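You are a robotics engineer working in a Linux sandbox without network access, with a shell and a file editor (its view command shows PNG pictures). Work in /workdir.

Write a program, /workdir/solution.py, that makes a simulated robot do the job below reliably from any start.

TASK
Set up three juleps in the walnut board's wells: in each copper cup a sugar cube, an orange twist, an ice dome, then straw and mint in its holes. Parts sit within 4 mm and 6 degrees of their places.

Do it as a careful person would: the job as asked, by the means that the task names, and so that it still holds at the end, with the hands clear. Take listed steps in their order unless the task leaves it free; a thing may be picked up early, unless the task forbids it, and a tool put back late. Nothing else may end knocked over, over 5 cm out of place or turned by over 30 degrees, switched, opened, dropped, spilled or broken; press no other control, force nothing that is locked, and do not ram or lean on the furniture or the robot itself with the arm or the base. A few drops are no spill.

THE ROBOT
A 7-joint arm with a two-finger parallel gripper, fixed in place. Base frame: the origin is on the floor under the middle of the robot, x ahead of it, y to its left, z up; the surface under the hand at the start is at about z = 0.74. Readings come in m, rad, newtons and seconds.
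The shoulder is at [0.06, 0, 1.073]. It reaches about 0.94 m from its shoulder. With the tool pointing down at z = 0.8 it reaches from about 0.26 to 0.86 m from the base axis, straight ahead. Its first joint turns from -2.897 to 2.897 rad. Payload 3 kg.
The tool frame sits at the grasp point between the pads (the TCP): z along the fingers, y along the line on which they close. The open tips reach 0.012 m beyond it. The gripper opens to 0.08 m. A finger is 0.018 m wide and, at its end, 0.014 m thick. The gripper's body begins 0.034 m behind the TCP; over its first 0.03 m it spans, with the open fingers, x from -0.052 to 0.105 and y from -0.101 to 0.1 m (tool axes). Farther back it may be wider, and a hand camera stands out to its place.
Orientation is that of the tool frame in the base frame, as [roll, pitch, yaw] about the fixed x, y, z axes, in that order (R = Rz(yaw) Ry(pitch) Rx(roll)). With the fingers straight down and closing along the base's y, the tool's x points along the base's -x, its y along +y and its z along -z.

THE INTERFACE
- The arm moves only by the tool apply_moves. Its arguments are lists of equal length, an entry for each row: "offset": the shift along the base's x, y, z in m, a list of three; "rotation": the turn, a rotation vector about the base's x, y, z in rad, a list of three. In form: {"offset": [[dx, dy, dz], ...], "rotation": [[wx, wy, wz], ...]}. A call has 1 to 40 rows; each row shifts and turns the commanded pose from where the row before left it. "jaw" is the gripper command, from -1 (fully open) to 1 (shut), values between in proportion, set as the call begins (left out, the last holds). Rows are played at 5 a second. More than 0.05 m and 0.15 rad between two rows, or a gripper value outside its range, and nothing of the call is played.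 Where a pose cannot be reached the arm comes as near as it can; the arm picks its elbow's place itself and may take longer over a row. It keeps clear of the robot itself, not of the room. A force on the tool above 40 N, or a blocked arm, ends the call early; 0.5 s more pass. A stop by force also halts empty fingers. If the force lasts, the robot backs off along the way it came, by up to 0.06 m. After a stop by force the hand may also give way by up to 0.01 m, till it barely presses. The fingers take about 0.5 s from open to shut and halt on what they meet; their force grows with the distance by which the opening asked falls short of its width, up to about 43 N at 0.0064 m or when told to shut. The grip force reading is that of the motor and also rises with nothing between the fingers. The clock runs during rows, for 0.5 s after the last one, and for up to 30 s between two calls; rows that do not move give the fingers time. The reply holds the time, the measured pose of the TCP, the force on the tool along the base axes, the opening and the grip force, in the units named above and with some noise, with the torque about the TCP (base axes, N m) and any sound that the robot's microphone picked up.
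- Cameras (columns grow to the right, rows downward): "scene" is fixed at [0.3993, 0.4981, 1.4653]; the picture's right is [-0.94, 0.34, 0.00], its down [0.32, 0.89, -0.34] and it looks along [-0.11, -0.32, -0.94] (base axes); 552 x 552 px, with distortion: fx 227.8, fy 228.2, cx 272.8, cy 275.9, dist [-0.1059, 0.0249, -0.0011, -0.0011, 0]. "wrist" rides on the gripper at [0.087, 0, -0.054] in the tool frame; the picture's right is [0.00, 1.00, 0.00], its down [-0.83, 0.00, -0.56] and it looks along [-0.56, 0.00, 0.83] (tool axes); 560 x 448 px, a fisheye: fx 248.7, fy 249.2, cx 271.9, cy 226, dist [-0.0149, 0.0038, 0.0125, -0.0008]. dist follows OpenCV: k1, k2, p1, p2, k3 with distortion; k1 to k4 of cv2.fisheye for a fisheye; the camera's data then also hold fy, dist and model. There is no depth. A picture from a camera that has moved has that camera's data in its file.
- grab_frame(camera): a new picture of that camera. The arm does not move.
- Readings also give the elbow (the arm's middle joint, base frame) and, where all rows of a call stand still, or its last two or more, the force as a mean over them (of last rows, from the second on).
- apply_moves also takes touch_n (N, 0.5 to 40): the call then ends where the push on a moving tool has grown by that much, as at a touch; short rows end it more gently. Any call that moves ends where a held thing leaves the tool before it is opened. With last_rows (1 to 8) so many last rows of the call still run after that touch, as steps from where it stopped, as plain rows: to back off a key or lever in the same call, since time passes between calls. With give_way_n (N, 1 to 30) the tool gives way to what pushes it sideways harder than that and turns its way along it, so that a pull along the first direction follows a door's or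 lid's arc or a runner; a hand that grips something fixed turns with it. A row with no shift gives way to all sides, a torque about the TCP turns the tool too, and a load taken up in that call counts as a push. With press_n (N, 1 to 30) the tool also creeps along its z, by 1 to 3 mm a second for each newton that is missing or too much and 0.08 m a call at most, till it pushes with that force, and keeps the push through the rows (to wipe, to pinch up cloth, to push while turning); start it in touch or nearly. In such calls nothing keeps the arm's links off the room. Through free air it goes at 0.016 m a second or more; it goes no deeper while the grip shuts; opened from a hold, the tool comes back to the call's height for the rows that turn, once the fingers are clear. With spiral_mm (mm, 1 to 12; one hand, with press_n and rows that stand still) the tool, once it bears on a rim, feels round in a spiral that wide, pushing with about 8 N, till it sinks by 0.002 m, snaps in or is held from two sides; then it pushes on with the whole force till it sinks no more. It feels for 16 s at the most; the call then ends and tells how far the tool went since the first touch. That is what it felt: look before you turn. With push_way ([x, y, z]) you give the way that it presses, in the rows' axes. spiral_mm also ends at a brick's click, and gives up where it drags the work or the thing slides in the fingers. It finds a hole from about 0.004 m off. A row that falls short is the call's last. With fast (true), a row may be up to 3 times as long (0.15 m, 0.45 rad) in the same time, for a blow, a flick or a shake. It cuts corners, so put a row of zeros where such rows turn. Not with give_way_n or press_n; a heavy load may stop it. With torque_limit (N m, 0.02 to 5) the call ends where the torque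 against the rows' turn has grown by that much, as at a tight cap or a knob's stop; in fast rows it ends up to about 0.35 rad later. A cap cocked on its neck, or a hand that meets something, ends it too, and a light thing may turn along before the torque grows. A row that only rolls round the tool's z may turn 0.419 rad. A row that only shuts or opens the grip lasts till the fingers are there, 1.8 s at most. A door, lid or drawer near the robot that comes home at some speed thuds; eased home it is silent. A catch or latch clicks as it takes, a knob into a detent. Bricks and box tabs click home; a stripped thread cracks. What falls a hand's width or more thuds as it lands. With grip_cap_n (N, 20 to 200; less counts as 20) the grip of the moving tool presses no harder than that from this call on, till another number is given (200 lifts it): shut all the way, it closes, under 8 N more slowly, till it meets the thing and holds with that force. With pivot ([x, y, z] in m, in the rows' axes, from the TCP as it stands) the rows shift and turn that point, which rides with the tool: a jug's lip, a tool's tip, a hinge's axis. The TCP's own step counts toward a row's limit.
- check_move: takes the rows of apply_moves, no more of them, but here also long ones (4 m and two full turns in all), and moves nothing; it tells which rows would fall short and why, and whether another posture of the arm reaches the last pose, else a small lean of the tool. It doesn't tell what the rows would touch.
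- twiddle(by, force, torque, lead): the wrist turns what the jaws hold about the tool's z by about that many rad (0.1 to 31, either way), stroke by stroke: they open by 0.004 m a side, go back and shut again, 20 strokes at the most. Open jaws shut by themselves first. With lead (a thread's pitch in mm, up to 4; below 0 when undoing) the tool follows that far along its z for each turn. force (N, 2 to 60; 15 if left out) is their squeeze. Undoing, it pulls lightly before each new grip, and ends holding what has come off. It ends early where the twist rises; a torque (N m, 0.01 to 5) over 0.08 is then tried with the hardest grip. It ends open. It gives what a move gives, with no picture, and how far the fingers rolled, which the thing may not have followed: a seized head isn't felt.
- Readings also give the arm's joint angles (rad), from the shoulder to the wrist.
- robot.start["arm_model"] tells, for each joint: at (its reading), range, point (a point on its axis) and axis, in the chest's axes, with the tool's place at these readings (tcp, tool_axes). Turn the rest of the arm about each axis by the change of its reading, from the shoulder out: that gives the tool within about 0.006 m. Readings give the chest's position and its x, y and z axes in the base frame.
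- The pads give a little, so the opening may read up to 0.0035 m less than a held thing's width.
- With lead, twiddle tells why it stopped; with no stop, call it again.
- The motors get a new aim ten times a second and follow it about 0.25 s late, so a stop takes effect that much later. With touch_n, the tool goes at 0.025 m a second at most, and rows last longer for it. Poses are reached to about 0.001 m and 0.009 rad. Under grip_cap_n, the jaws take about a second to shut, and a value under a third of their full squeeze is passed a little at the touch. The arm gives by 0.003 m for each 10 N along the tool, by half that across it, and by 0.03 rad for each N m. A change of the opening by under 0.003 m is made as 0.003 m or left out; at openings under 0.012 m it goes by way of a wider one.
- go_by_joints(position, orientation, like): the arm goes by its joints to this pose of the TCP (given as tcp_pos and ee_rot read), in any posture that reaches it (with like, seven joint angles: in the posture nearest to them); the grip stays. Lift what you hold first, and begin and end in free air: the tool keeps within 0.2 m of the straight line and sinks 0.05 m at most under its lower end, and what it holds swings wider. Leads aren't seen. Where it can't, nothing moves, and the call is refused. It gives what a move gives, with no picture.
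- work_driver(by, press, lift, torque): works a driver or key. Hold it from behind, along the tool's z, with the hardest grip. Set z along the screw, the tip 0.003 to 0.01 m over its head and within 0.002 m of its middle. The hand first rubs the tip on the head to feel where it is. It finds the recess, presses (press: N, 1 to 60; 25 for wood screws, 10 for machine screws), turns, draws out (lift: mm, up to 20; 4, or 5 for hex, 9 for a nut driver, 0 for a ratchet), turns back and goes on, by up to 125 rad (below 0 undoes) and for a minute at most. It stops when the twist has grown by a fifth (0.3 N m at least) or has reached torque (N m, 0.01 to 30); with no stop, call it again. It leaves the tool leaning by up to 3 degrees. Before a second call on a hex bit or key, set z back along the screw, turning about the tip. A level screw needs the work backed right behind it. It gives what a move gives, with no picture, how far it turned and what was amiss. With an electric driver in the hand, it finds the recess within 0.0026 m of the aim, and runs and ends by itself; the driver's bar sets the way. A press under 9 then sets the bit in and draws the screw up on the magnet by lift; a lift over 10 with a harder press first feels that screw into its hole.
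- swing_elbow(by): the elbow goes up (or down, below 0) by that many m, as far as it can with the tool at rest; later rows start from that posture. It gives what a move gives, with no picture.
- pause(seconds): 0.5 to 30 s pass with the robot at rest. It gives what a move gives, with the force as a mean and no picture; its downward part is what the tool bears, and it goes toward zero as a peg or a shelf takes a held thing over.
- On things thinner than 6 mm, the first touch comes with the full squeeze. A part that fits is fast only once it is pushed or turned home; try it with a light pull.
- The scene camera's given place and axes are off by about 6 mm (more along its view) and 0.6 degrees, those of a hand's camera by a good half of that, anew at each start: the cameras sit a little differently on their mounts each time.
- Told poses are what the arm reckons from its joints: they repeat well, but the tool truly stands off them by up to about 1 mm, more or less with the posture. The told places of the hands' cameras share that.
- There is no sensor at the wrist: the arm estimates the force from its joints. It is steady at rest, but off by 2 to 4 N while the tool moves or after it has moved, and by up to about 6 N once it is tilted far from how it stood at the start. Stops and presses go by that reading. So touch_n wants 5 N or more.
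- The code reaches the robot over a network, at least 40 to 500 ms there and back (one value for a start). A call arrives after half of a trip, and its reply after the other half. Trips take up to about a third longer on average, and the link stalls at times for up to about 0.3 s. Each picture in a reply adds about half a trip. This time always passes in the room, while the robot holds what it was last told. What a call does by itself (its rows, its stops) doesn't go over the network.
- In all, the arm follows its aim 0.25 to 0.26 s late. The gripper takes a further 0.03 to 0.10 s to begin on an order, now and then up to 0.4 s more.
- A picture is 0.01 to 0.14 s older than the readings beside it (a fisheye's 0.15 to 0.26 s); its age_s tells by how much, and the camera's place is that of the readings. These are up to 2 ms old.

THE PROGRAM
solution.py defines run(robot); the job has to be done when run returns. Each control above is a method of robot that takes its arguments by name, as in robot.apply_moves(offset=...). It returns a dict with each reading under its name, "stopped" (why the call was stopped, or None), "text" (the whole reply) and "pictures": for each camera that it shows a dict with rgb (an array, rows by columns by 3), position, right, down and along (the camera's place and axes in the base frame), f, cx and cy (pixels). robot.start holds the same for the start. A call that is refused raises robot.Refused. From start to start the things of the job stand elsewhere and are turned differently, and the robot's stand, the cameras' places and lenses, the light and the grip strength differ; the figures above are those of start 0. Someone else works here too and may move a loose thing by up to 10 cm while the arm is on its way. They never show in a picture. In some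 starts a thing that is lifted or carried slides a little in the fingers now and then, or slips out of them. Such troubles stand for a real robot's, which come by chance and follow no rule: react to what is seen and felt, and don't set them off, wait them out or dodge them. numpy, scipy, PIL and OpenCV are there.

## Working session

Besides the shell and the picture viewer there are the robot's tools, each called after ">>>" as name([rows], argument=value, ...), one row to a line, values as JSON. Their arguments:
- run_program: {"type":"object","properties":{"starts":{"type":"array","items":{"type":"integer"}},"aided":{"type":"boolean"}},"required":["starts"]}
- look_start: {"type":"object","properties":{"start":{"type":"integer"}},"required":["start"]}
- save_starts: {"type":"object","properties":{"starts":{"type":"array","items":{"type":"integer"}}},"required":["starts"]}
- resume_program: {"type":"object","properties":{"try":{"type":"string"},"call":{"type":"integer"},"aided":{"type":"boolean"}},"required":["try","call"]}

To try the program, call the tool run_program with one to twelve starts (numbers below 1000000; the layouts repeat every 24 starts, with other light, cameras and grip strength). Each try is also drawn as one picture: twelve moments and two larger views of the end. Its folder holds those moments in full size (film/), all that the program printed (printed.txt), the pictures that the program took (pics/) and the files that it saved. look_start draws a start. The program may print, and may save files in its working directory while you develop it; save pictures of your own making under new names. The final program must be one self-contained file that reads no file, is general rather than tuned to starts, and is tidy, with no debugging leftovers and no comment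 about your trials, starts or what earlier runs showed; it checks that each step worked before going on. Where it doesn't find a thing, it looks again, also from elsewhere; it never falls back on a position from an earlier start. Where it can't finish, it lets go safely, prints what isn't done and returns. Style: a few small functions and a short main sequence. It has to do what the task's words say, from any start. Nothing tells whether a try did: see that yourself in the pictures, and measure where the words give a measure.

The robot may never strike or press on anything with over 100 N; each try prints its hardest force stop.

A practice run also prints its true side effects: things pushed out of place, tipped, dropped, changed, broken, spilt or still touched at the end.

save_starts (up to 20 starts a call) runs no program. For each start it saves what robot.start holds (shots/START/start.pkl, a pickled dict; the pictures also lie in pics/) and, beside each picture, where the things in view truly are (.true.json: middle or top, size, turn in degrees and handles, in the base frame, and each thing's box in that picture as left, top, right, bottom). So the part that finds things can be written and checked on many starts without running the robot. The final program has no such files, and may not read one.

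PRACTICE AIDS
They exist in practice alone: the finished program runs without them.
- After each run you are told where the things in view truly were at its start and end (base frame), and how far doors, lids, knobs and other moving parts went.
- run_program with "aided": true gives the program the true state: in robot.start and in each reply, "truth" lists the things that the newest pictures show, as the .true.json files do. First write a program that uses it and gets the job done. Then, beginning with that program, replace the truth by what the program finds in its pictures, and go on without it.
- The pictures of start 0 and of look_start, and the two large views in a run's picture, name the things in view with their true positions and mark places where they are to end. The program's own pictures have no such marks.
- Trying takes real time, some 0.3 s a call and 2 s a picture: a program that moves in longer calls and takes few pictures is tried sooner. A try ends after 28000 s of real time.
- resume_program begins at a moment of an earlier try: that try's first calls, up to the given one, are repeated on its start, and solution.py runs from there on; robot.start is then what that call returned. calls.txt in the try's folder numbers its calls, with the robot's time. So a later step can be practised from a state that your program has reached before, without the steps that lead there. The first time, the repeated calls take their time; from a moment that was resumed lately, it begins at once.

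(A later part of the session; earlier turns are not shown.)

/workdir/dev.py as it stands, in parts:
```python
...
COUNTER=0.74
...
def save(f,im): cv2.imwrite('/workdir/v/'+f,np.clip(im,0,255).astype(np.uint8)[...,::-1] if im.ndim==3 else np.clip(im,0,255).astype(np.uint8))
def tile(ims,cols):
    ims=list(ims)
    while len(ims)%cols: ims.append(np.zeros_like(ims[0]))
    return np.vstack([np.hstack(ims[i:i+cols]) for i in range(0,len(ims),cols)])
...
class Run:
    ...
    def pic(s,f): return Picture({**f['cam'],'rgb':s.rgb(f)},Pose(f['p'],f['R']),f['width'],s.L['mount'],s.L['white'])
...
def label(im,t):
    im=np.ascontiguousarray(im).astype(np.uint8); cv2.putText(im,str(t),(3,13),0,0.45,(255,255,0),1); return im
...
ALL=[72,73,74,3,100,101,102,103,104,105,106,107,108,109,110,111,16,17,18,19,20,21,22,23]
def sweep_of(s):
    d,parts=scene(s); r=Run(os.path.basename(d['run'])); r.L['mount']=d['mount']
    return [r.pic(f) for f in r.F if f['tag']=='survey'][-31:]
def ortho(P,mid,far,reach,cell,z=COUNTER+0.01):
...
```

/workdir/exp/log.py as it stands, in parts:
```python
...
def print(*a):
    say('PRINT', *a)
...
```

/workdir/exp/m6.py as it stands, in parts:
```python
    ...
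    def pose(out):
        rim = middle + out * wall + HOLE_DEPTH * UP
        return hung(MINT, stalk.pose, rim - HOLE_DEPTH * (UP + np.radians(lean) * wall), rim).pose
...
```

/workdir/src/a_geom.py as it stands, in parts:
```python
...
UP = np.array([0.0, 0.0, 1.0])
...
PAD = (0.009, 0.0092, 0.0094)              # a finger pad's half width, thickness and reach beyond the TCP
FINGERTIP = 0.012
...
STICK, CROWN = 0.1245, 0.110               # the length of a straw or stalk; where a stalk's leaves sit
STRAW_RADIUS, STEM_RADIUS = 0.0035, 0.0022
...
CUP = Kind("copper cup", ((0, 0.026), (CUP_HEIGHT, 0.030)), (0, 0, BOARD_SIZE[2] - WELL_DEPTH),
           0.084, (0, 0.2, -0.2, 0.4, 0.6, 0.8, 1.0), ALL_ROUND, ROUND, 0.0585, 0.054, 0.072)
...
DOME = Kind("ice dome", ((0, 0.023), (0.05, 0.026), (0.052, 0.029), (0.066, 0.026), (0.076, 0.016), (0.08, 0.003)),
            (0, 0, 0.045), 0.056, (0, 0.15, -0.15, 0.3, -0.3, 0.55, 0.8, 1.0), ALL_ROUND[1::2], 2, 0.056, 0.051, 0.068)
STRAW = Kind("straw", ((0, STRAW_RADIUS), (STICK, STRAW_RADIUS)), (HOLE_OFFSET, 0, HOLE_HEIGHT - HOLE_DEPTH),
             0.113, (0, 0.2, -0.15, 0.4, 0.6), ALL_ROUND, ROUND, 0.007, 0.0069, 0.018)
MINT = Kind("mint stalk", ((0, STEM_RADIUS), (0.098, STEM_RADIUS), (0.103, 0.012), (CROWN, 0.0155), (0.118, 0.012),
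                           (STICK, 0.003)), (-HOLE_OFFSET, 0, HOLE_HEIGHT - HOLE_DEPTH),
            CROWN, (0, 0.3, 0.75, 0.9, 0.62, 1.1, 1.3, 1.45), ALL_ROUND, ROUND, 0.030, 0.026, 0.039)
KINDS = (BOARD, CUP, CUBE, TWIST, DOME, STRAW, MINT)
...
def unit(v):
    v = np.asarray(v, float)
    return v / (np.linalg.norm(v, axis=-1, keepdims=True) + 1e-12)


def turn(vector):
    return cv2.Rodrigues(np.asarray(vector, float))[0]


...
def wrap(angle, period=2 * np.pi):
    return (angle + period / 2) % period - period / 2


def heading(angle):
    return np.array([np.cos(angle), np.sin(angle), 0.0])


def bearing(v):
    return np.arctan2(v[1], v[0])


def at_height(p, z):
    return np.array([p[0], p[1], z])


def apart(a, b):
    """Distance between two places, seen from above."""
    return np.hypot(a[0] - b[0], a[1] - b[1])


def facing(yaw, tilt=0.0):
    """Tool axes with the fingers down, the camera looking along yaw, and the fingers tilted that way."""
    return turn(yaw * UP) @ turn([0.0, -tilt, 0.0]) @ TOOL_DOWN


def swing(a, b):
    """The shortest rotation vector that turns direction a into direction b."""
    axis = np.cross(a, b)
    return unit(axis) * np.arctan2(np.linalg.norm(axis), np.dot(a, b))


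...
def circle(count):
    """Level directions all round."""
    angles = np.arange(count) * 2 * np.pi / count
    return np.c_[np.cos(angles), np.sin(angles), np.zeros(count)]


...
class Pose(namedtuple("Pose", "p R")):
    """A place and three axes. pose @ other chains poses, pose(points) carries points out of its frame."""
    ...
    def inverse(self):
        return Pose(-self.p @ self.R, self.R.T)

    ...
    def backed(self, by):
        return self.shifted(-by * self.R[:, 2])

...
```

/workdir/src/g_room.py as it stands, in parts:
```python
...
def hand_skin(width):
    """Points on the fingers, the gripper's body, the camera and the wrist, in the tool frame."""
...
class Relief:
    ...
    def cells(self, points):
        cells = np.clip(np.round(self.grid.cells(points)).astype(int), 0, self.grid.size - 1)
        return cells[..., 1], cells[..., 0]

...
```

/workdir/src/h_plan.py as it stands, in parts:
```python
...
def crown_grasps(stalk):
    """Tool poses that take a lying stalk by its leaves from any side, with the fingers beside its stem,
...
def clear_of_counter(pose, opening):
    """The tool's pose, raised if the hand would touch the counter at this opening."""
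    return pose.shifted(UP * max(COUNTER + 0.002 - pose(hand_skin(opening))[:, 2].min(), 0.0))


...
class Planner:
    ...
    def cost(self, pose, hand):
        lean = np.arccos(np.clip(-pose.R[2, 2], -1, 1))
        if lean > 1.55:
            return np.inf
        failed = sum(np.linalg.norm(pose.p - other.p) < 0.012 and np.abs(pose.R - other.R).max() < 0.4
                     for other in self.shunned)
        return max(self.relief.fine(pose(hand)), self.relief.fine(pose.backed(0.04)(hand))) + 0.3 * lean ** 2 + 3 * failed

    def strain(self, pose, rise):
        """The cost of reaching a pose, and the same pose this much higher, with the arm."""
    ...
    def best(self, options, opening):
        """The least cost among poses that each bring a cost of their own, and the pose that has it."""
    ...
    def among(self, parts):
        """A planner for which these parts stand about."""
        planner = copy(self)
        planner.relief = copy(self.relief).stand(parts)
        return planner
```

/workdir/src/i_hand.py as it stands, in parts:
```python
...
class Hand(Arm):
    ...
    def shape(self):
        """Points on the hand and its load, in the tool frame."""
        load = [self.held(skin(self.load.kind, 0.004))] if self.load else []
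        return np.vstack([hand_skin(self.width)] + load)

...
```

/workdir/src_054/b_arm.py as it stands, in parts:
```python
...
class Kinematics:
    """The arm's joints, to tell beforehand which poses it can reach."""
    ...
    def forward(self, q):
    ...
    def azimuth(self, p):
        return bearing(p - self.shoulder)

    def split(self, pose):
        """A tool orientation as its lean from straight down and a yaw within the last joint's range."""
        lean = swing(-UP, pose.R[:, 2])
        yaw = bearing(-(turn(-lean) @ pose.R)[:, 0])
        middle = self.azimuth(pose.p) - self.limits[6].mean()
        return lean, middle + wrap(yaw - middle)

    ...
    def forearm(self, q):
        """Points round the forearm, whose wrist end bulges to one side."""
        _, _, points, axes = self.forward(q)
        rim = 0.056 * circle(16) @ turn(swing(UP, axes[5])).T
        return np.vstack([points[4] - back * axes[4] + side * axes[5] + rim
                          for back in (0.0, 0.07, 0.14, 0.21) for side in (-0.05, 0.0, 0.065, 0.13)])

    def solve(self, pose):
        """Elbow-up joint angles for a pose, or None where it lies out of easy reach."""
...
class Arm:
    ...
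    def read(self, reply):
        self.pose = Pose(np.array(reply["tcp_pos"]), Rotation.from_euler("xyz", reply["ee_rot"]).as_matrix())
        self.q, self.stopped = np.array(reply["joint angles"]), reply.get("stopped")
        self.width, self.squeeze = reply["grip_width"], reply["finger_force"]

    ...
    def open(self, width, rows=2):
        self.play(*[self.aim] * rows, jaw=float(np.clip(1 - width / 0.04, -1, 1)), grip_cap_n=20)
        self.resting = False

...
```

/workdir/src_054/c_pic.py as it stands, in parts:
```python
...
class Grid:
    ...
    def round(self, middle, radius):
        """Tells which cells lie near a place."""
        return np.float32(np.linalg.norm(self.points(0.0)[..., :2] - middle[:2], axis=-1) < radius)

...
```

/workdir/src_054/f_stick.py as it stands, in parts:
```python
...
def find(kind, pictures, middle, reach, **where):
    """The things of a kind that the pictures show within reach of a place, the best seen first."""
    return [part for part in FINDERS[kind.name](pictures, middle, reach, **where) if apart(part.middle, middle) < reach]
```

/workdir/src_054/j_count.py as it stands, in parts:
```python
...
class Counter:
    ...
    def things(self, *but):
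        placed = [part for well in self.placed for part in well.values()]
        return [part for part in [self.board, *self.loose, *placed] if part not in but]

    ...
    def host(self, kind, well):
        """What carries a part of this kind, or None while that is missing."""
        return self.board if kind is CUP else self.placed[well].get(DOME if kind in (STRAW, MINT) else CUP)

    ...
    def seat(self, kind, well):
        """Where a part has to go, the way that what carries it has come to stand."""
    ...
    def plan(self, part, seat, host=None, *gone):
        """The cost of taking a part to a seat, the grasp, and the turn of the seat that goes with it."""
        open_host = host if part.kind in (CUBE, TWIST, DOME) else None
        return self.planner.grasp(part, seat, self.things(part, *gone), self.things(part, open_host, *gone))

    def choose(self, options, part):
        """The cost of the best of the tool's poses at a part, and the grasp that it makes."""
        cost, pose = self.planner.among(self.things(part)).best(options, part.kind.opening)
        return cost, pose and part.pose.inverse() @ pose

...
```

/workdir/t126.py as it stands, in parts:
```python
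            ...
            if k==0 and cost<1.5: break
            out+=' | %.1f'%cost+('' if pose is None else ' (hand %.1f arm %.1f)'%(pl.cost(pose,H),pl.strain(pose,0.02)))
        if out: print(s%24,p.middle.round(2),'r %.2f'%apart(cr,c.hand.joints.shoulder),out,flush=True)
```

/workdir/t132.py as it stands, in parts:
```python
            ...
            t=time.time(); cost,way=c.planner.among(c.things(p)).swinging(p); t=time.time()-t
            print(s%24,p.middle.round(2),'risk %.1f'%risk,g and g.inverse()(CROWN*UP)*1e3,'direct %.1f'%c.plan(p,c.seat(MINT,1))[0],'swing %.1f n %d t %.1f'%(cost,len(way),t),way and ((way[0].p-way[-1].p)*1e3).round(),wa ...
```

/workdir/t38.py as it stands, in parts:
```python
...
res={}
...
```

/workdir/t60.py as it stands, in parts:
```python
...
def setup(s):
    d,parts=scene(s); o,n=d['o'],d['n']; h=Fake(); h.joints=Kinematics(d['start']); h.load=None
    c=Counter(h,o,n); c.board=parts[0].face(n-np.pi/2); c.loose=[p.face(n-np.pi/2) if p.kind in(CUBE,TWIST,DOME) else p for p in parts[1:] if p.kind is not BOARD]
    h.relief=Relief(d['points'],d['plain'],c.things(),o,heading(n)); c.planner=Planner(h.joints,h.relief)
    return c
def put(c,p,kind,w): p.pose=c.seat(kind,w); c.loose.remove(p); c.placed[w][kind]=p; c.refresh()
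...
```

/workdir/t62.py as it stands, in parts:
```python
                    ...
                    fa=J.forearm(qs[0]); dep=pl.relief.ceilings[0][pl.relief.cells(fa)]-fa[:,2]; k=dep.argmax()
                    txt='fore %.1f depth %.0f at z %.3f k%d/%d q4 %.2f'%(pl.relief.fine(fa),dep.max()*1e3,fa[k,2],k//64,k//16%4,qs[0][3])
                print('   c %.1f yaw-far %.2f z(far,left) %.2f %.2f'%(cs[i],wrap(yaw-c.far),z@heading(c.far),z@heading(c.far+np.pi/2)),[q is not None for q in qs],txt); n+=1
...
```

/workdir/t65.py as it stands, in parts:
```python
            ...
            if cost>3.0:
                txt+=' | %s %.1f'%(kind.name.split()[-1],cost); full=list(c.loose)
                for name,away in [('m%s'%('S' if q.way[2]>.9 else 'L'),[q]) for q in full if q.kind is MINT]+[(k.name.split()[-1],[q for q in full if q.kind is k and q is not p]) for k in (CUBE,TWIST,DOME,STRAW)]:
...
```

```bash
cd /workdir && cat > t133.py <<'E'
from dev import *
from t60 import setup,put
import pickle
for s in [int(a) for a in sys.argv[1:]]:
    c=setup(s)
    for kind in KINDS[1:-1]:
        for w in (2,1,0):
            L=[p for p in c.loose if p.kind is kind]
            if L: put(c,min(L,key=lambda p:c.plan(p,c.seat(kind,w),c.host(kind,w))[0]),kind,w)
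    for p in [p for p in c.loose if p.kind is MINT and p.way[2]<0.9]:
        risk,g=c.choose(crown_grasps(p),p)
        if risk<3.5: continue
        pl=c.planner.among(c.things(p)); sh=c.hand.joints.shoulder
        print(s%24,p.middle.round(3),'risk %.1f'%risk,'r foot %.2f crown %.2f'%(apart(p.foot,sh),apart(p.pose(CROWN*UP),sh)),'ang %.1f'%wrap(bearing(p.way)-c.hand.joints.azimuth(p.middle)))
        for along,side in product((0.07,0.05),(0,np.pi)):
            spot,axes=p.pose(along*UP),facing(bearing(p.way)+side); out=np.cross(heading(pl.joints.azimuth(spot)),UP); txt=''
            for lean in np.arange(0,0.65,0.1):
                q=clear_of_counter(Pose(spot,turn(lean*out)@axes).backed(0.006),0.015)
                txt+=' | %4.1f %4.1f %4.1f'%((q([0,0,FINGERTIP])[2]-spot[2])*1e3,pl.cost(q,hand_skin(0.015)),pl.strain(q,0.02))
            print('   ',along,'%.0f'%side,txt)
E
(python3 t133.py 72 73 74 107 > o0.txt 2>&1 &  python3 t133.py 108 16 18 21 > o1.txt 2>&1; wait); cat o0.txt o1.txt
```

```text
0 [0.75 0.5  0.75] risk 4.1 r foot 0.91 crown 0.80 ang 3.0
    0.07 0  | -6.0 16.9  inf | -6.0 16.9  inf | -4.9 16.9  inf | -3.7 16.9  1.0 | -2.5 16.9  2.5 | -1.4 16.8 19.3 | -0.3 17.0 22.5
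    0.07 3  | -6.0 16.9  inf | -6.0 16.9  inf | -4.9 16.9  inf | -3.7 16.9  1.0 | -2.5 16.9  2.5 | -0.2 17.0 18.5 | 12.1 17.0 22.5
    0.05 0  | -4.9 16.9  inf | -3.7 16.9  inf | -2.5 16.9  inf | -1.2 16.9  inf | -0.1 16.9  5.7 |  1.1 17.0  2.5 |  2.1 17.0  7.7
    0.05 3  | -4.9 16.9  inf | -3.7 16.9  inf | -2.5 16.9  inf | -1.2 16.9  inf | -0.1 16.9  5.7 |  2.2 17.0  2.5 | 14.5 17.0  6.4
1 [0.59 0.6  0.75] risk 5.0 r foot 0.80 crown 0.81 ang -1.5
    0.07 0  | -6.0 16.9  inf | -5.1 16.9  0.2 | -2.8 16.9  1.9 | -0.5 16.9  2.2 |  1.7 16.9  5.8 |  3.8 17.0 20.6 | 13.2 17.0 23.2
    0.07 3  | -6.0 16.9  inf | -5.1 16.9  0.2 | -2.8 16.9  1.9 | -0.5 16.9  2.3 |  1.7 16.9  6.5 |  3.8 17.0 20.8 | 13.2 17.0 23.2
    0.05 0  | -5.0 16.9  inf | -2.7 16.9  0.0 | -0.4 16.9  0.1 |  1.9 16.9  0.1 |  4.0 16.9  4.9 |  6.1 17.0 21.0 | 15.5 17.0 23.2
    0.05 3  | -5.0 16.9  inf | -2.7 16.9  0.0 | -0.4 16.9  0.1 |  1.9 16.9  0.1 |  4.0 16.9  5.0 |  6.1 17.0 21.2 | 15.5 17.0 23.2
2 [0.58 0.64 0.75] risk 7.6 r foot 0.77 crown 0.88 ang -0.1
    0.07 0  | -6.0  2.5  inf | -6.0  9.3  inf | -5.9 13.7  inf | -4.8 15.5  0.0 | -3.8 16.5  0.1 | -1.1 16.2  0.3 | 11.1 12.0  0.8
    0.07 3  | -6.0 16.9  inf | -6.0 16.9  inf | -5.9 16.9  inf | -4.8 15.5  0.0 | -3.8 16.5  0.1 | -2.8 17.0  0.3 | -1.8 17.0  1.0
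    0.05 0  | -5.6 10.1  inf | -4.5 10.6  1.5 | -3.3 11.1  0.0 | -2.3 11.7  0.0 | -1.2 14.2  0.1 |  1.4 16.1  0.4 | 13.7 11.4  1.2
    0.05 3  | -5.6 16.9  inf | -4.5 15.2  1.5 | -3.3 11.1  0.0 | -2.3 11.7  0.0 | -1.2 14.2  0.1 | -0.2 17.0  0.4 |  0.7 17.0  1.6
11 [0.6  0.62 0.75] risk inf r foot 0.78 crown 0.85 ang -0.9
    0.07 0  | -6.0 16.9  inf | -6.0  8.3  inf | -5.9  8.5  0.3 | -4.6 11.4  4.9 | -2.4 13.2 16.6 | -0.3 15.6 22.0 |  3.4 16.3 22.8
    0.07 3  | -6.0 16.9  inf | -6.0  8.3  inf | -5.9  8.5  0.3 | -4.6 11.4  4.9 | -2.4 13.2 16.6 | -0.3 15.6 22.0 |  3.4 16.3 22.8
    0.05 0  | -6.0  3.2  inf | -6.0  1.0 17.4 | -5.9  2.3 15.7 | -3.9  1.5  9.8 | -1.7  2.5 22.0 |  0.4  2.6 22.2 |  4.5  5.0 23.1
    0.05 3  | -6.0  3.2  inf | -6.0  1.0 17.3 | -5.9  2.3 15.8 | -3.9  1.5  9.8 | -1.7  2.5 22.0 |  0.4  2.6 22.2 |  4.5  5.0 23.1
12 [0.62 0.56 0.75] risk 4.9 r foot 0.77 crown 0.81 ang -1.2
    0.07 0  | -6.0 16.9  0.7 | -6.0 16.9  0.1 | -3.6 16.9  0.0 | -1.2 16.5  0.2 |  1.1 16.9  1.2 |  3.2 17.0  5.1 | 11.7 17.8 19.3
    0.07 3  | -6.0 16.9  0.8 | -6.0 16.9  0.1 | -3.6 16.9  0.0 | -1.2 16.5  0.2 |  1.1 16.9  1.2 |  3.2 17.0  5.1 | 11.7 17.8 19.5
    0.05 0  | -6.0 16.9  0.0 | -3.6 16.9  0.0 | -1.2 16.9  0.1 |  1.2  4.6  5.3 |  3.5  1.4 19.7 |  5.6  2.8  7.6 | 14.3  3.2 23.5
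    0.05 3  | -6.0 16.9  0.0 | -3.6 16.9  0.0 | -1.2 16.9  0.1 |  1.2  4.6  5.3 |  3.5  1.4 19.7 |  5.6  2.8  7.6 | 14.3  3.2 23.5
16 [0.79 0.22 0.76] risk 5.3 r foot 0.79 crown 0.74 ang -2.0
    0.07 0  | -6.0 16.9  0.0 | -6.0 16.9  0.0 | -5.9 16.9  0.0 | -5.7 15.7  0.0 | -5.5 13.6  0.6 | -5.3 13.3  2.4 |  0.4  9.5  4.3
    0.07 3  | -6.0 16.9  0.0 | -6.0 16.9  0.0 | -5.9 16.9  0.0 | -5.7 15.7  0.0 | -5.5 13.6  0.6 | -5.3 16.5  2.4 |  0.4 17.0  2.9
    0.05 0  | -6.0 16.9  0.0 | -6.0 16.9  0.0 | -5.9 16.9  0.0 | -5.7 16.9  0.2 | -5.5  3.4  5.0 | -5.3  0.6 19.1 | -2.7  0.6 23.8
    0.05 3  | -6.0 16.9  0.0 | -6.0 16.9  0.0 | -5.9 16.9  0.0 | -5.7 16.9  0.2 | -5.5 11.4  5.0 | -5.3 16.7 17.6 | -2.7 17.0 23.8
18 [0.78 0.04 0.75] risk 6.2 r foot 0.72 crown 0.72 ang -1.5
    0.07 0  | -6.0 16.9  0.0 | -5.5 16.9  0.0 | -3.3 16.9  0.1 | -1.0 16.9  1.6 |  1.1  2.7  5.3 |  3.2  2.3 18.3 | 12.3  2.1 24.0
    0.07 3  | -6.0 16.9  0.0 | -5.5 16.9  0.0 | -3.3 16.9  0.1 | -1.0 16.9  1.6 |  1.1  2.7  5.3 |  3.2  3.3 18.4 | 12.3  2.5 24.0
    0.05 0  | -5.3 16.9  0.0 | -3.0 16.9  0.0 | -0.8 16.9  0.1 |  1.4 13.6  1.0 |  3.5  1.4  6.8 |  5.6  0.2 23.0 | 14.6  1.0 24.0
    0.05 3  | -5.3 16.9  0.0 | -3.0 16.9  0.0 | -0.8 16.9  0.1 |  1.4 13.6  1.0 |  3.5  1.4  6.9 |  5.6  1.1 23.1 | 14.6  1.4 24.0
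21 [0.57 0.48 0.75] risk 5.1 r foot 0.64 crown 0.75 ang -0.2
    0.07 0  | -6.0 16.9  0.0 | -6.0 16.9  0.0 | -5.0 16.9  0.0 | -3.8 16.9  0.0 | -2.7 16.9  0.9 | -0.4 17.9  1.8 | 11.9 17.6  inf
    0.07 3  | -6.0 16.9  0.0 | -6.0 16.9  0.0 | -5.0 16.9  0.0 | -3.8 16.9  0.0 | -2.7 16.9  0.9 | -1.5 17.0  1.8 | -0.5 17.0  inf
    0.05 0  | -5.2 16.9  0.0 | -3.9 16.9  0.0 | -2.7 16.9  0.0 | -1.4 16.9  0.3 | -0.3 16.9  1.2 |  2.0 18.0  2.0 | 14.3 17.8  inf
    0.05 3  | -5.2 16.9  0.0 | -3.9 16.9  0.0 | -2.7 16.9  0.0 | -1.4 16.9  0.3 | -0.3 16.9  1.2 |  0.9 17.0  2.0 |  1.9 17.0  inf
```

```bash
cd /workdir && cat > t134.py <<'E'
from dev import *
from t60 import setup,put
def grasps(stalk):
    crown, options = stalk.pose(CROWN * UP), []
    for yaw, tilt, roll in product(np.arange(48)*np.pi/24, np.outer([1, -1], [0.04, 0.12, 0.2, 0.3, 0.4, 0.5, 0.62, 0.75, 0.9]).flat, (0.0, 0.1,-0.1,0.2, -0.2,0.3,-0.3,0.4,-0.4)):
        R = facing(yaw, tilt) @ turn([roll, 0.0, 0.0])
        if stalk.way @ R[:, 2] < -0.8: continue
        stem = np.outer(np.linspace(-0.06, -0.01, 26), stalk.way @ R)
        stem = stem[np.abs(stem[:, 1]) > 0.012]
        for aside, depth in ((0,0.001),(0,0.0065),(0,0.01),(0.005,0.001),(-0.005,0.001),(0.005,0.0065),(-0.005,0.0065),(0.0085,0.001),(-0.0085,0.001)):
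            pose = Pose(crown - R @ [aside, 0.0, depth], R)
            beside = np.maximum(np.abs(stem[:, 0] + aside) - PAD[0], stem[:, 2] + depth - FINGERTIP)
            if (beside[np.abs(stem[:, 1]) < 0.036] > STEM_RADIUS + 0.0007).all():
                options.append((pose, 0.5 * abs(roll) + 80 * abs(aside) + 100 * depth))
    return options
ims=[]
for s in [int(a) for a in sys.argv[2:]]:
    c=setup(s); P=sweep_of(s)
    for kind in KINDS[1:-1]:
        for w in (2,1,0):
            L=[p for p in c.loose if p.kind is kind]
            if L: put(c,min(L,key=lambda p:c.plan(p,c.seat(kind,w),c.host(kind,w))[0]),kind,w)
    for p in [p for p in c.loose if p.kind is MINT and p.way[2]<0.9]:
        risk,g=c.choose(crown_grasps(p),p)
        if risk<3.5: continue
        pl=c.planner.among(c.things(p)); t=time.time(); r2,g2=c.choose(grasps(p),p); H=hand_skin(MINT.opening); tool=p.pose@(g2 or g) if (g2 or g) else None
        print(s%24,p.middle.round(3),'risk %.1f -> %.1f'%(risk,r2),g2 and (g2.inverse()(CROWN*UP)*1e3,'hand %.1f arm %.1f'%(pl.cost(tool,H),pl.strain(tool,0.02)),'lean %.2f roll %.2f'%(np.arccos(-tool.R[2,2]),tool.R[2,1])),'t %.0f'%(time.time()-t),flush=True)
        cell=0.001; im=ortho(P,p.middle,c.far,0.15,cell); n=im.shape[0]//2
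        def px(q): d=(q-p.middle)/cell; return (int(n+d@heading(c.far-np.pi/2)),int(n-d@heading(c.far)))
        im=np.ascontiguousarray(np.clip(im,0,255).astype(np.uint8))
        cv2.line(im,px(p.middle),px(p.middle+0.05*unit(at_height(c.hand.joints.shoulder-p.middle,0))),(255,0,0),1)
        if tool:
            Q=tool(H); 
            for q in Q[H[:,2]>-0.045][::5]: cv2.circle(im,px(q),0,(0,255,255),1)
            for q in Q[pl.relief.ceilings[2][pl.relief.cells(Q)]>Q[:,2]]: cv2.circle(im,px(q),1,(255,0,0),1)
        ims.append(label(im,'%d %.1f %.1f'%(s%24,risk,r2)))
save(sys.argv[1],tile(ims,3))
E
(python3 t134.py a.png 72 73 74 101 107 > o0.txt 2>&1 &  python3 t134.py b.png 108 16 17 18 21 > o1.txt 2>&1; wait); cat o0.txt o1.txt; python3 -c "
import cv2,numpy as np
a,b=cv2.imread('v/a.png'),cv2.imread('v/b.png'); cv2.imwrite('v/a.png',np.vstack([a,b]))"
```

```text
0 [0.75 0.5  0.75] risk 4.1 -> 3.5 (array([5. , 0. , 6.5]), 'hand 2.4 arm 0.0', 'lean 0.16 roll 0.10') t 18
1 [0.59 0.6  0.75] risk 5.0 -> 10.6 (array([-0., -0., 10.]), 'hand 9.4 arm 0.1', 'lean 0.32 roll 0.29') t 17
2 [0.58 0.64 0.75] risk 7.6 -> 4.8 (array([ 0., -0., 10.]), 'hand 3.3 arm 0.4', 'lean 0.63 roll 0.08') t 18
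5 [0.76 0.01 0.75] risk 3.6 -> 1.8 (array([ 5., -0.,  1.]), 'hand 1.3 arm 0.0', 'lean 0.04 roll -0.00') t 17
5 [0.79 0.16 0.75] risk 3.8 -> 2.5 (array([ 0.,  0., 10.]), 'hand 1.2 arm 0.1', 'lean 0.36 roll 0.29') t 17
11 [0.6  0.62 0.75] risk inf -> inf None t 17
12 [0.62 0.56 0.75] risk 4.9 -> 6.0 (array([ 8.5, -0. ,  1. ]), 'hand 4.5 arm 0.7', 'lean 0.32 roll -0.10') t 18
16 [0.79 0.22 0.76] risk 5.3 -> 5.3 (array([-5. , -0. ,  6.5]), 'hand 4.2 arm 0.0', 'lean 0.20 roll -0.20') t 17
17 [ 0.66 -0.16  0.75] risk 5.7 -> 5.7 (array([8.5, 0. , 1. ]), 'hand 4.9 arm 0.0', 'lean 0.12 roll 0.00') t 18
18 [0.78 0.04 0.75] risk 6.2 -> 4.0 (array([-5. , -0. ,  6.5]), 'hand 1.7 arm 1.1', 'lean 0.23 roll -0.20') t 18
21 [0.57 0.48 0.75] risk 5.1 -> 5.7 (array([ 8.5, -0. ,  1. ]), 'hand 4.9 arm 0.0', 'lean 0.04 roll 0.00') t 17
```

View /workdir/v/a.png

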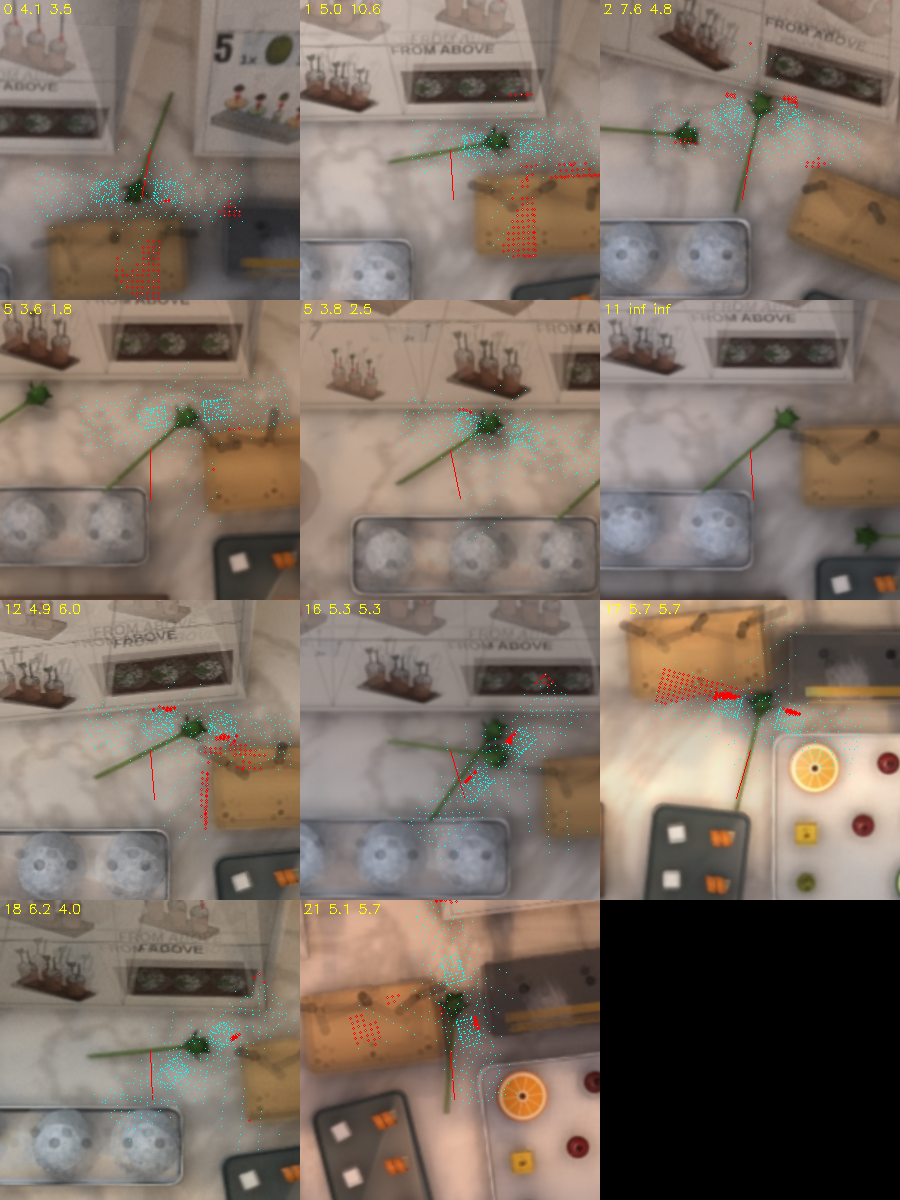

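```bash
cd /workdir && cat > t135.py <<'E'
from dev import *
from t60 import setup,put
for s in [int(a) for a in sys.argv[1:]]:
    c=setup(s); S=[p for p in c.loose if p.kind is MINT and p.way[2]<0.9]; O={id(p):crown_grasps(p) for p in S}; hist=[]
    def now(): return (c.things(), [(q,q.pose) for q in c.things()])
    hist.append(('start',now()))
    for kind in KINDS[1:-1]:
        for w in (2,1,0):
            L=[p for p in c.loose if p.kind is kind]
            if L: put(c,min(L,key=lambda p:c.plan(p,c.seat(kind,w),c.host(kind,w))[0]),kind,w)
            if kind is STRAW or (w==0 and kind in (CUP,DOME)): hist.append((kind.name[-5:]+str(w),now()))
    hard=[p for p in S if c.choose(O[id(p)],p)[0]>3]
    for p in hard:
        txt=''
        for name,(T,poses) in hist:
            for q,pose in poses: q.pose=pose
            pl=c.planner.among([q for q in T if q is not p]); cost,pose=pl.best(O[id(p)],MINT.opening)
            txt+=' | %s %.1f'%(name,cost)+(' d%.0f'%(pose.inverse()(p.pose(CROWN*UP))[2]*1e3) if pose else '')
        print(s%24,p.middle.round(2),txt,flush=True)
E
(python3 t135.py 72 73 74 101 107 > o0.txt 2>&1 &  python3 t135.py 108 16 17 18 21 > o1.txt 2>&1; wait); cat o0.txt o1.txt
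```

```text
0 [0.75 0.5  0.75]  | start inf | r cup0 inf |  dome0 inf | straw2 inf | straw1 inf | straw0 4.1 d7
1 [0.59 0.6  0.75]  | start inf | r cup0 inf |  dome0 inf | straw2 inf | straw1 5.2 d14 | straw0 5.0 d14
2 [0.58 0.64 0.75]  | start inf | r cup0 inf |  dome0 inf | straw2 inf | straw1 inf | straw0 7.6 d14
5 [0.76 0.01 0.75]  | start 6.3 d6 | r cup0 6.3 d6 |  dome0 6.3 d6 | straw2 6.1 d6 | straw1 6.1 d6 | straw0 3.6 d1
5 [0.78 0.16 0.75]  | start 4.9 d10 | r cup0 inf |  dome0 3.5 d10 | straw2 3.8 d10 | straw1 3.8 d10 | straw0 3.8 d10
11 [0.6  0.62 0.75]  | start inf | r cup0 inf |  dome0 inf | straw2 inf | straw1 inf | straw0 inf
12 [0.62 0.56 0.75]  | start inf | r cup0 inf |  dome0 inf | straw2 4.9 d14 | straw1 4.9 d14 | straw0 4.9 d14
16 [0.79 0.22 0.76]  | start 8.2 d14 | r cup0 8.2 d14 |  dome0 5.3 d6 | straw2 5.3 d6 | straw1 5.3 d6 | straw0 5.3 d6
17 [ 0.66 -0.16  0.75]  | start 5.7 d1 | r cup0 5.7 d1 |  dome0 5.7 d1 | straw2 5.7 d1 | straw1 5.7 d1 | straw0 5.7 d1
18 [0.78 0.04 0.75]  | start 9.1 d14 | r cup0 10.0 d14 |  dome0 9.9 d14 | straw2 6.0 d14 | straw1 6.2 d14 | straw0 6.2 d14
21 [0.57 0.48 0.75]  | start 8.7 d14 | r cup0 8.7 d14 |  dome0 8.7 d14 | straw2 8.7 d14 | straw1 8.7 d14 | straw0 5.1 d14
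```

```bash
cd /workdir && cat > t136.py <<'E'
from dev import *
rows=[]
for d in sorted(glob.glob('/workdir/runs/0[45]*_start*')):
    if not os.path.exists(d+'/log.pkl'): continue
    txt=open(d+'/log.txt').read()
    if 'choose' not in txt: continue
    r=Run(os.path.basename(d)); C=r.L['calls']; lines=txt.split('\n')
    for i,c in enumerate(C):
        if c['tag'].endswith('lay_out/fetch/take/grip') and not C[i-1]['tag'].endswith('grip'):
            F=[f for f in r.F if f['call']<=i]; near=[f for f in F if 'look_closely' in f['tag']][-3:]
            tool=Pose(np.array(C[i-1]['tcp_pos']),Rotation.from_euler('xyz',C[i-1]['ee_rot']).as_matrix())
            S=[p for p in find(MINT,[r.pic(f) for f in near],tool.p,0.075)]
            T=[t for f in F[-4:] for t in f['truth'] if 'mint stalk' in t['name'] and apart(t['centre'],tool.p)<0.075]
            if not S or not T: continue
            p=min(S,key=lambda p:np.linalg.norm(p.pose(CROWN*UP)-tool.p)); t=min(T,key=lambda t:np.linalg.norm(t['centre']-p.middle))
            est=p.pose(CROWN*UP); way=unit(heading(bearing(p.way))+np.tan(np.radians(abs(90-t['tilt'])))*UP); tru=np.array(t['centre'])+way*(CROWN-STICK/2)
            nxt=[l for l in lines if l and l.split()[0].isdigit() and i<int(l.split()[0])<i+12 and ('missed' in l or 'slipped' in l)]
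            print(os.path.basename(d),i,'est',(tool.inverse()(est)*1e3).round(1),'true',(tool.inverse()(tru)*1e3).round(1),'zest %.1f'%((est[2]-COUNTER)*1e3),'way.y %.1f lean %.2f'%(abs(p.way@tool.R[:,1]),np.arccos(-tool.R[2,2])),'w %.1f f %.1f'%(C[i+1]['grip_width']*1e3,C[i+1]['finger_force']),'FAIL '+nxt[0].split()[-4] if nxt else '',flush=True)
E
timeout 550 python3 t136.py 2>&1 | cut -c1-170
```

```text
047_start121 1508 est [0.7 0.7 1.3] true [-0.2  1.   0.6] zest 14.0 way.y 0.6 lean 0.12 w 26.6 f 13.1 
047_start128 1268 est [1.2 0.4 1.9] true [2.4 0.9 2.1] zest 15.2 way.y 0.5 lean 0.12 w 27.1 f 12.9 
047_start128 1461 est [-0.2  0.9  0.8] true [ 0.  -0.3  1.1] zest 15.2 way.y 0.7 lean 0.32 w 27.0 f 17.6 
047_start128 2046 est [0.1 0.6 0.9] true [-0.2 -1.3  1.6] zest 15.5 way.y 0.6 lean 0.11 w 26.8 f 14.5 
047_start132 1488 est [-6.   0.1  6.3] true [-6.1 -0.4  5.8] zest 14.2 way.y 0.8 lean 0.20 w 25.9 f 13.8 
047_start137 1773 est [-5.1  1.1 14.2] true [-5.4  1.2 14.7] zest 15.2 way.y 0.9 lean 0.28 w 23.0 f 8.7 
047_start137 1808 est [ 1.8  0.6 14.4] true [ 2.2  1.3 15.3] zest 15.8 way.y 0.9 lean 0.12 w 23.0 f 10.0 
047_start137 1830 est [12.7 -1.8  5.7] true [14.3 -1.7  5.9] zest 15.0 way.y 0.0 lean 0.05 w 26.7 f 0.1 FAIL missed
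047_start137 1846 est [-13.    0.5  14. ] true [-13.3   0.3  14.3] zest 15.1 way.y 0.0 lean 0.20 w 26.8 f 0.2 FAIL missed
047_start137 1877 est [-11.9   1.4   0.9] true [-12.4   1.4   1.5] zest 15.4 way.y 1.0 lean 0.13 w 21.5 f 0.0 FAIL missed
047_start137 1909 est [-7.2  1.2  8.9] true [-11.    3.6  18. ] zest 22.2 way.y 0.6 lean 0.28 w 19.9 f 2.3 FAIL missed
047_start137 1925 est [-6.6 -0.8 13.6] true [-7.4  3.2 13.4] zest 14.5 way.y 1.0 lean 0.20 w 21.2 f 0.1 FAIL missed
047_start137 1984 est [-6.2  0.7 14.6] true [-7.2  1.5 15.4] zest 15.5 way.y 1.0 lean 0.20 w 21.3 f 0.1 FAIL missed
047_start143 239 est [-0.4 -0.6  1.2] true [-0.6 -0.7 -3.1] zest 16.2 way.y 0.7 lean 0.05 w 27.2 f 12.8 
047_start143 1613 est [-0.6  1.6  1.5] true [-0.8  1.1  2.1] zest 15.4 way.y 0.7 lean 0.04 w 27.2 f 13.0 
048_start143 134 est [ 0.7 -1.3  0.6] true [ 0.7 -1.5 -3.9] zest 16.0 way.y 0.7 lean 0.05 w 27.6 f 12.8 
050_start100 172 est [0.2 0.1 1.1] true [1.  1.  1.6] zest 15.4 way.y 0.6 lean 0.04 w 26.4 f 16.2 
050_start104 176 est [ 0.9 -0.5  0.8] true [ 2.4 -0.2  1.4] zest 15.7 way.y 0.1 lean 0.20 w 29.8 f 16.4 
051_start112 846 est [ 0.  -0.5  0.8] true [-1.8 -0.2  1. ] zest 15.9 way.y 0.3 lean 0.50 w 29.3 f 17.8 
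051_start112 1052 est [-0.2 -0.8  9.8] true [-24.1  15.7  -0.7] zest 14.8 way.y 0.6 lean 0.20 w 26.7 f 15.7 
051_start112 1347 est [-0.1 -0.2  6.1] true [ -2.6 -18.2 -78.1] zest 14.8 way.y 0.2 lean 0.20 w 28.0 f 13.9 
051_start113 1248 est [-0.7  0.2 15.7] true [ 0.2  2.2 16.3] zest 15.2 way.y 0.9 lean 0.28 w 22.1 f 1.9 FAIL missed
051_start113 1265 est [-6.6 -0.4 14.7] true [-6.7  1.7 14.6] zest 14.4 way.y 0.9 lean 0.55 w 20.0 f 0.1 FAIL missed
051_start113 1298 est [-5.7  0.9 13.6] true [-5.3  2.7 13.7] zest 15.0 way.y 1.0 lean 0.20 w 25.5 f 17.4 
051_start114 1538 est [-8.8  0.1  6.5] true [-9.3 -1.2  7. ] zest 15.4 way.y 0.9 lean 0.04 w 22.4 f 5.3 
051_start115 1332 est [ 9.1 -0.7  0.9] true [ 9.6 -0.4  1.4] zest 15.3 way.y 0.9 lean 0.12 w 25.4 f 17.8 
051_start115 1907 est [0.4 0.6 6.3] true [-1.2  2.2  6.6] zest 15.4 way.y 0.6 lean 0.21 w 26.5 f 17.4 
051_start116 1147 est [-4.9  0.3  1.8] true [-5.2  1.4  1.9] zest 14.9 way.y 0.8 lean 0.12 w 26.7 f 13.8 
051_start118 1402 est [-0.4 -0.2  6.3] true [0.4 0.2 7. ] zest 14.7 way.y 0.5 lean 0.75 w 27.9 f 14.2 
051_start119 1318 est [1.5 0.1 0.1] true [ 2.9  0.3 -4.5] zest 15.7 way.y 0.2 lean 0.11 w 30.1 f 13.1 
051_start131 993 est [-9.2 -3.5 -5.7] true [-6.  -1.4  9.6] zest 29.5 way.y 0.4 lean 0.24 w 22.0 f 3.6 
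053_start73 273 est [-1.   1.2 -0.5] true [-1.4  1.9  0.1] zest 15.5 way.y 0.7 lean 0.20 w 26.9 f 15.3 
```

```bash
cd /workdir && cat > t137.py <<'E'
from dev import *
from t60 import setup,put
s=107
c=setup(s); P=sweep_of(s)
for kind in KINDS[1:-1]:
    for w in (2,1,0):
        L=[p for p in c.loose if p.kind is kind]
        if L: put(c,min(L,key=lambda p:c.plan(p,c.seat(kind,w),c.host(kind,w))[0]),kind,w)
p=max([p for p in c.loose if p.kind is MINT],key=lambda p:p.middle[1]); pl=c.planner.among(c.things(p)); H=hand_skin(MINT.opening); rel=pl.relief
O=crown_grasps(p); res=[]
for pose,k in O:
    h=pl.cost(pose,H)
    if h<8:
        q=pl.joints.solve(pose)
        if q is not None: res.append((h+k,h,pl.strain(pose,0.02),pose,q))
res.sort(key=lambda r:r[0])
for r in res[:12]: print('%.1f hand %.1f arm %.1f'%r[:3],r[3].inverse()(p.pose(CROWN*UP))*1e3,r[3].R[:,2],r[3].R[:,0],r[4])
mid=p.middle-0.12*heading(c.far); cell=0.001; im=ortho(P,mid,c.far,0.33,cell); n=im.shape[0]//2
def px(q): d=(q-mid)/cell; return (int(n+d@heading(c.far-np.pi/2)),int(n-d@heading(c.far)))
v,u=np.mgrid[-n:n,-n:n]*cell; pts=mid+u[...,None]*heading(c.far-np.pi/2)-v[...,None]*heading(c.far)
h=np.clip((rel.ceilings[0][rel.cells(pts)]-COUNTER)/0.27,0,1)*255; hm=cv2.applyColorMap(np.uint8(h),cv2.COLORMAP_JET)[...,::-1].copy()
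im=np.ascontiguousarray(np.clip(im,0,255).astype(np.uint8))
if res:
    Q=np.vstack([res[0][3](H)[::6],pl.joints.forearm(res[0][4])]); print('forearm low',pl.joints.forearm(res[0][4])[:,2].min())
    for q in Q: cv2.circle(hm,px(q),1,(255,0,255) if rel.ceilings[0][rel.cells(q)]>q[2] else (255,255,255),2 if rel.ceilings[0][rel.cells(q)]>q[2] else 1)
save('a.png',np.hstack([im,hm]))
E
python3 t137.py
```

```text
9.8 hand 4.6 arm 6.6 [ 8.5 -0.  14. ] [ 0.33  0.17 -0.93] [-0.47 -0.82 -0.31] [ 0.87  1.36 -0.08  0.75 -0.1   0.69 -0.09]
forearm low 0.8582622878279113
```

View /workdir/v/a.png

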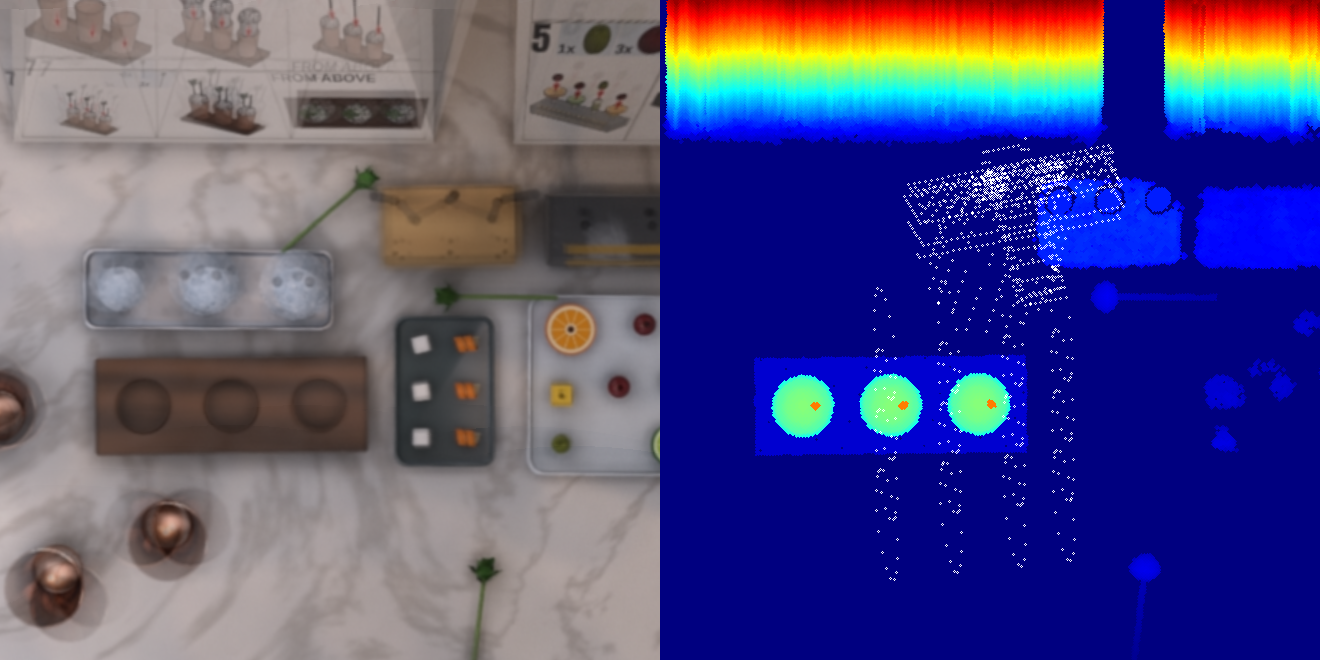

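```bash
cd /workdir && cat > t138.py <<'E'
from dev import *
from t60 import setup,put
old=Kinematics.forearm
def dense(self,q):
    _, _, points, axes = self.forward(q)
    rim = 0.056 * circle(24) @ turn(swing(UP, axes[5])).T
    back,side=np.meshgrid(np.linspace(0,0.21,15),np.linspace(-0.05,0.13,19))
    return ((points[4]-np.outer(back,axes[4])+np.outer(side,axes[5]))[:,None]+rim).reshape(-1,3)
for s in ALL[int(sys.argv[1])::2]:
    c=setup(s)
    for kind in KINDS[1:-1]:
        for w in (2,1,0):
            L=[p for p in c.loose if p.kind is kind]
            if L: put(c,min(L,key=lambda p:c.plan(p,c.seat(kind,w),c.host(kind,w))[0]),kind,w)
    for p in [p for p in c.loose if p.kind is MINT and p.way[2]<0.9]:
        O=crown_grasps(p); Kinematics.forearm=old; r0,g=c.choose(O,p); d0=c.plan(p,c.seat(MINT,1))[0]
        Kinematics.forearm=dense; r1,g1=c.choose(O,p); d1=c.plan(p,c.seat(MINT,1))[0]
        if r1>r0+0.3 or d1>d0+0.3:
            pl=c.planner.among(c.things(p)); F=pl.joints.forearm(pl.joints.solve(p.pose@g)); dep=(pl.relief.ceilings[0][pl.relief.cells(F)]-F[:,2]); k=dep.argmax()
            print(s%24,p.middle.round(2),'crown %.1f -> %.1f  direct %.1f -> %.1f'%(r0,r1,d0,d1),'depth %.0f'%(dep[k]*1e3),'side %.0f back %.0f'%((-0.05+0.01*(k//24//15))*1e3,15*(k//24%15)),flush=True)
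    Kinematics.forearm=old
E
(python3 t138.py 0 > o0.txt 2>&1 &  python3 t138.py 1 > o1.txt 2>&1; wait); cat o0.txt o1.txt | sort -n
```

```text
0 [0.46 0.69 0.75] crown 0.6 -> 2.4  direct inf -> inf depth 4 side 110 back 30
2 [0.58 0.64 0.75] crown 7.6 -> inf  direct inf -> inf depth -7 side 120 back 180
3 [0.68 0.58 0.75] crown 2.0 -> inf  direct inf -> inf depth 17 side -40 back 15
7 [ 0.48 -0.07  0.75] crown 0.1 -> 0.1  direct 6.7 -> 7.3 depth -92 side 110 back 0
7 [0.66 0.03 0.75] crown 1.0 -> 1.2  direct 9.0 -> 9.7 depth -30 side 100 back 45
7 [0.76 0.08 0.75] crown 0.4 -> 0.4  direct 2.9 -> 4.2 depth -84 side 40 back 120
8 [ 0.43 -0.15  0.75] crown 0.1 -> 0.1  direct 6.0 -> 6.7 depth -123 side 130 back 0
8 [ 0.77 -0.04  0.75] crown 0.7 -> 0.8  direct 4.1 -> 4.4 depth -9 side 20 back 45
11 [0.65 0.44 0.75] crown 2.4 -> 5.3  direct inf -> inf depth -25 side 100 back 75
12 [0.46 0.72 0.75] crown 1.2 -> 2.0  direct inf -> inf depth -20 side 60 back 105
13 [0.41 0.72 0.75] crown 0.8 -> 2.2  direct inf -> inf depth -23 side 30 back 120
14 [0.52 0.71 0.75] crown 0.3 -> 2.3  direct 4.9 -> 10.0 depth -20 side -40 back 120
18 [0.78 0.04 0.75] crown 6.2 -> 6.6  direct inf -> inf depth -21 side 120 back 60
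20 [0.36 0.75 0.75] crown 0.8 -> 5.7  direct inf -> inf depth 11 side -30 back 105
```

```bash
cd /workdir && diff -rq src src_054; cat o0.txt o1.txt | wc -l
```

```text
Files src/a_geom.py and src_054/a_geom.py differ
Files src/g_room.py and src_054/g_room.py differ
Files src/h_plan.py and src_054/h_plan.py differ
Files src/i_hand.py and src_054/i_hand.py differ
Files src/k_job.py and src_054/k_job.py differ
14
```

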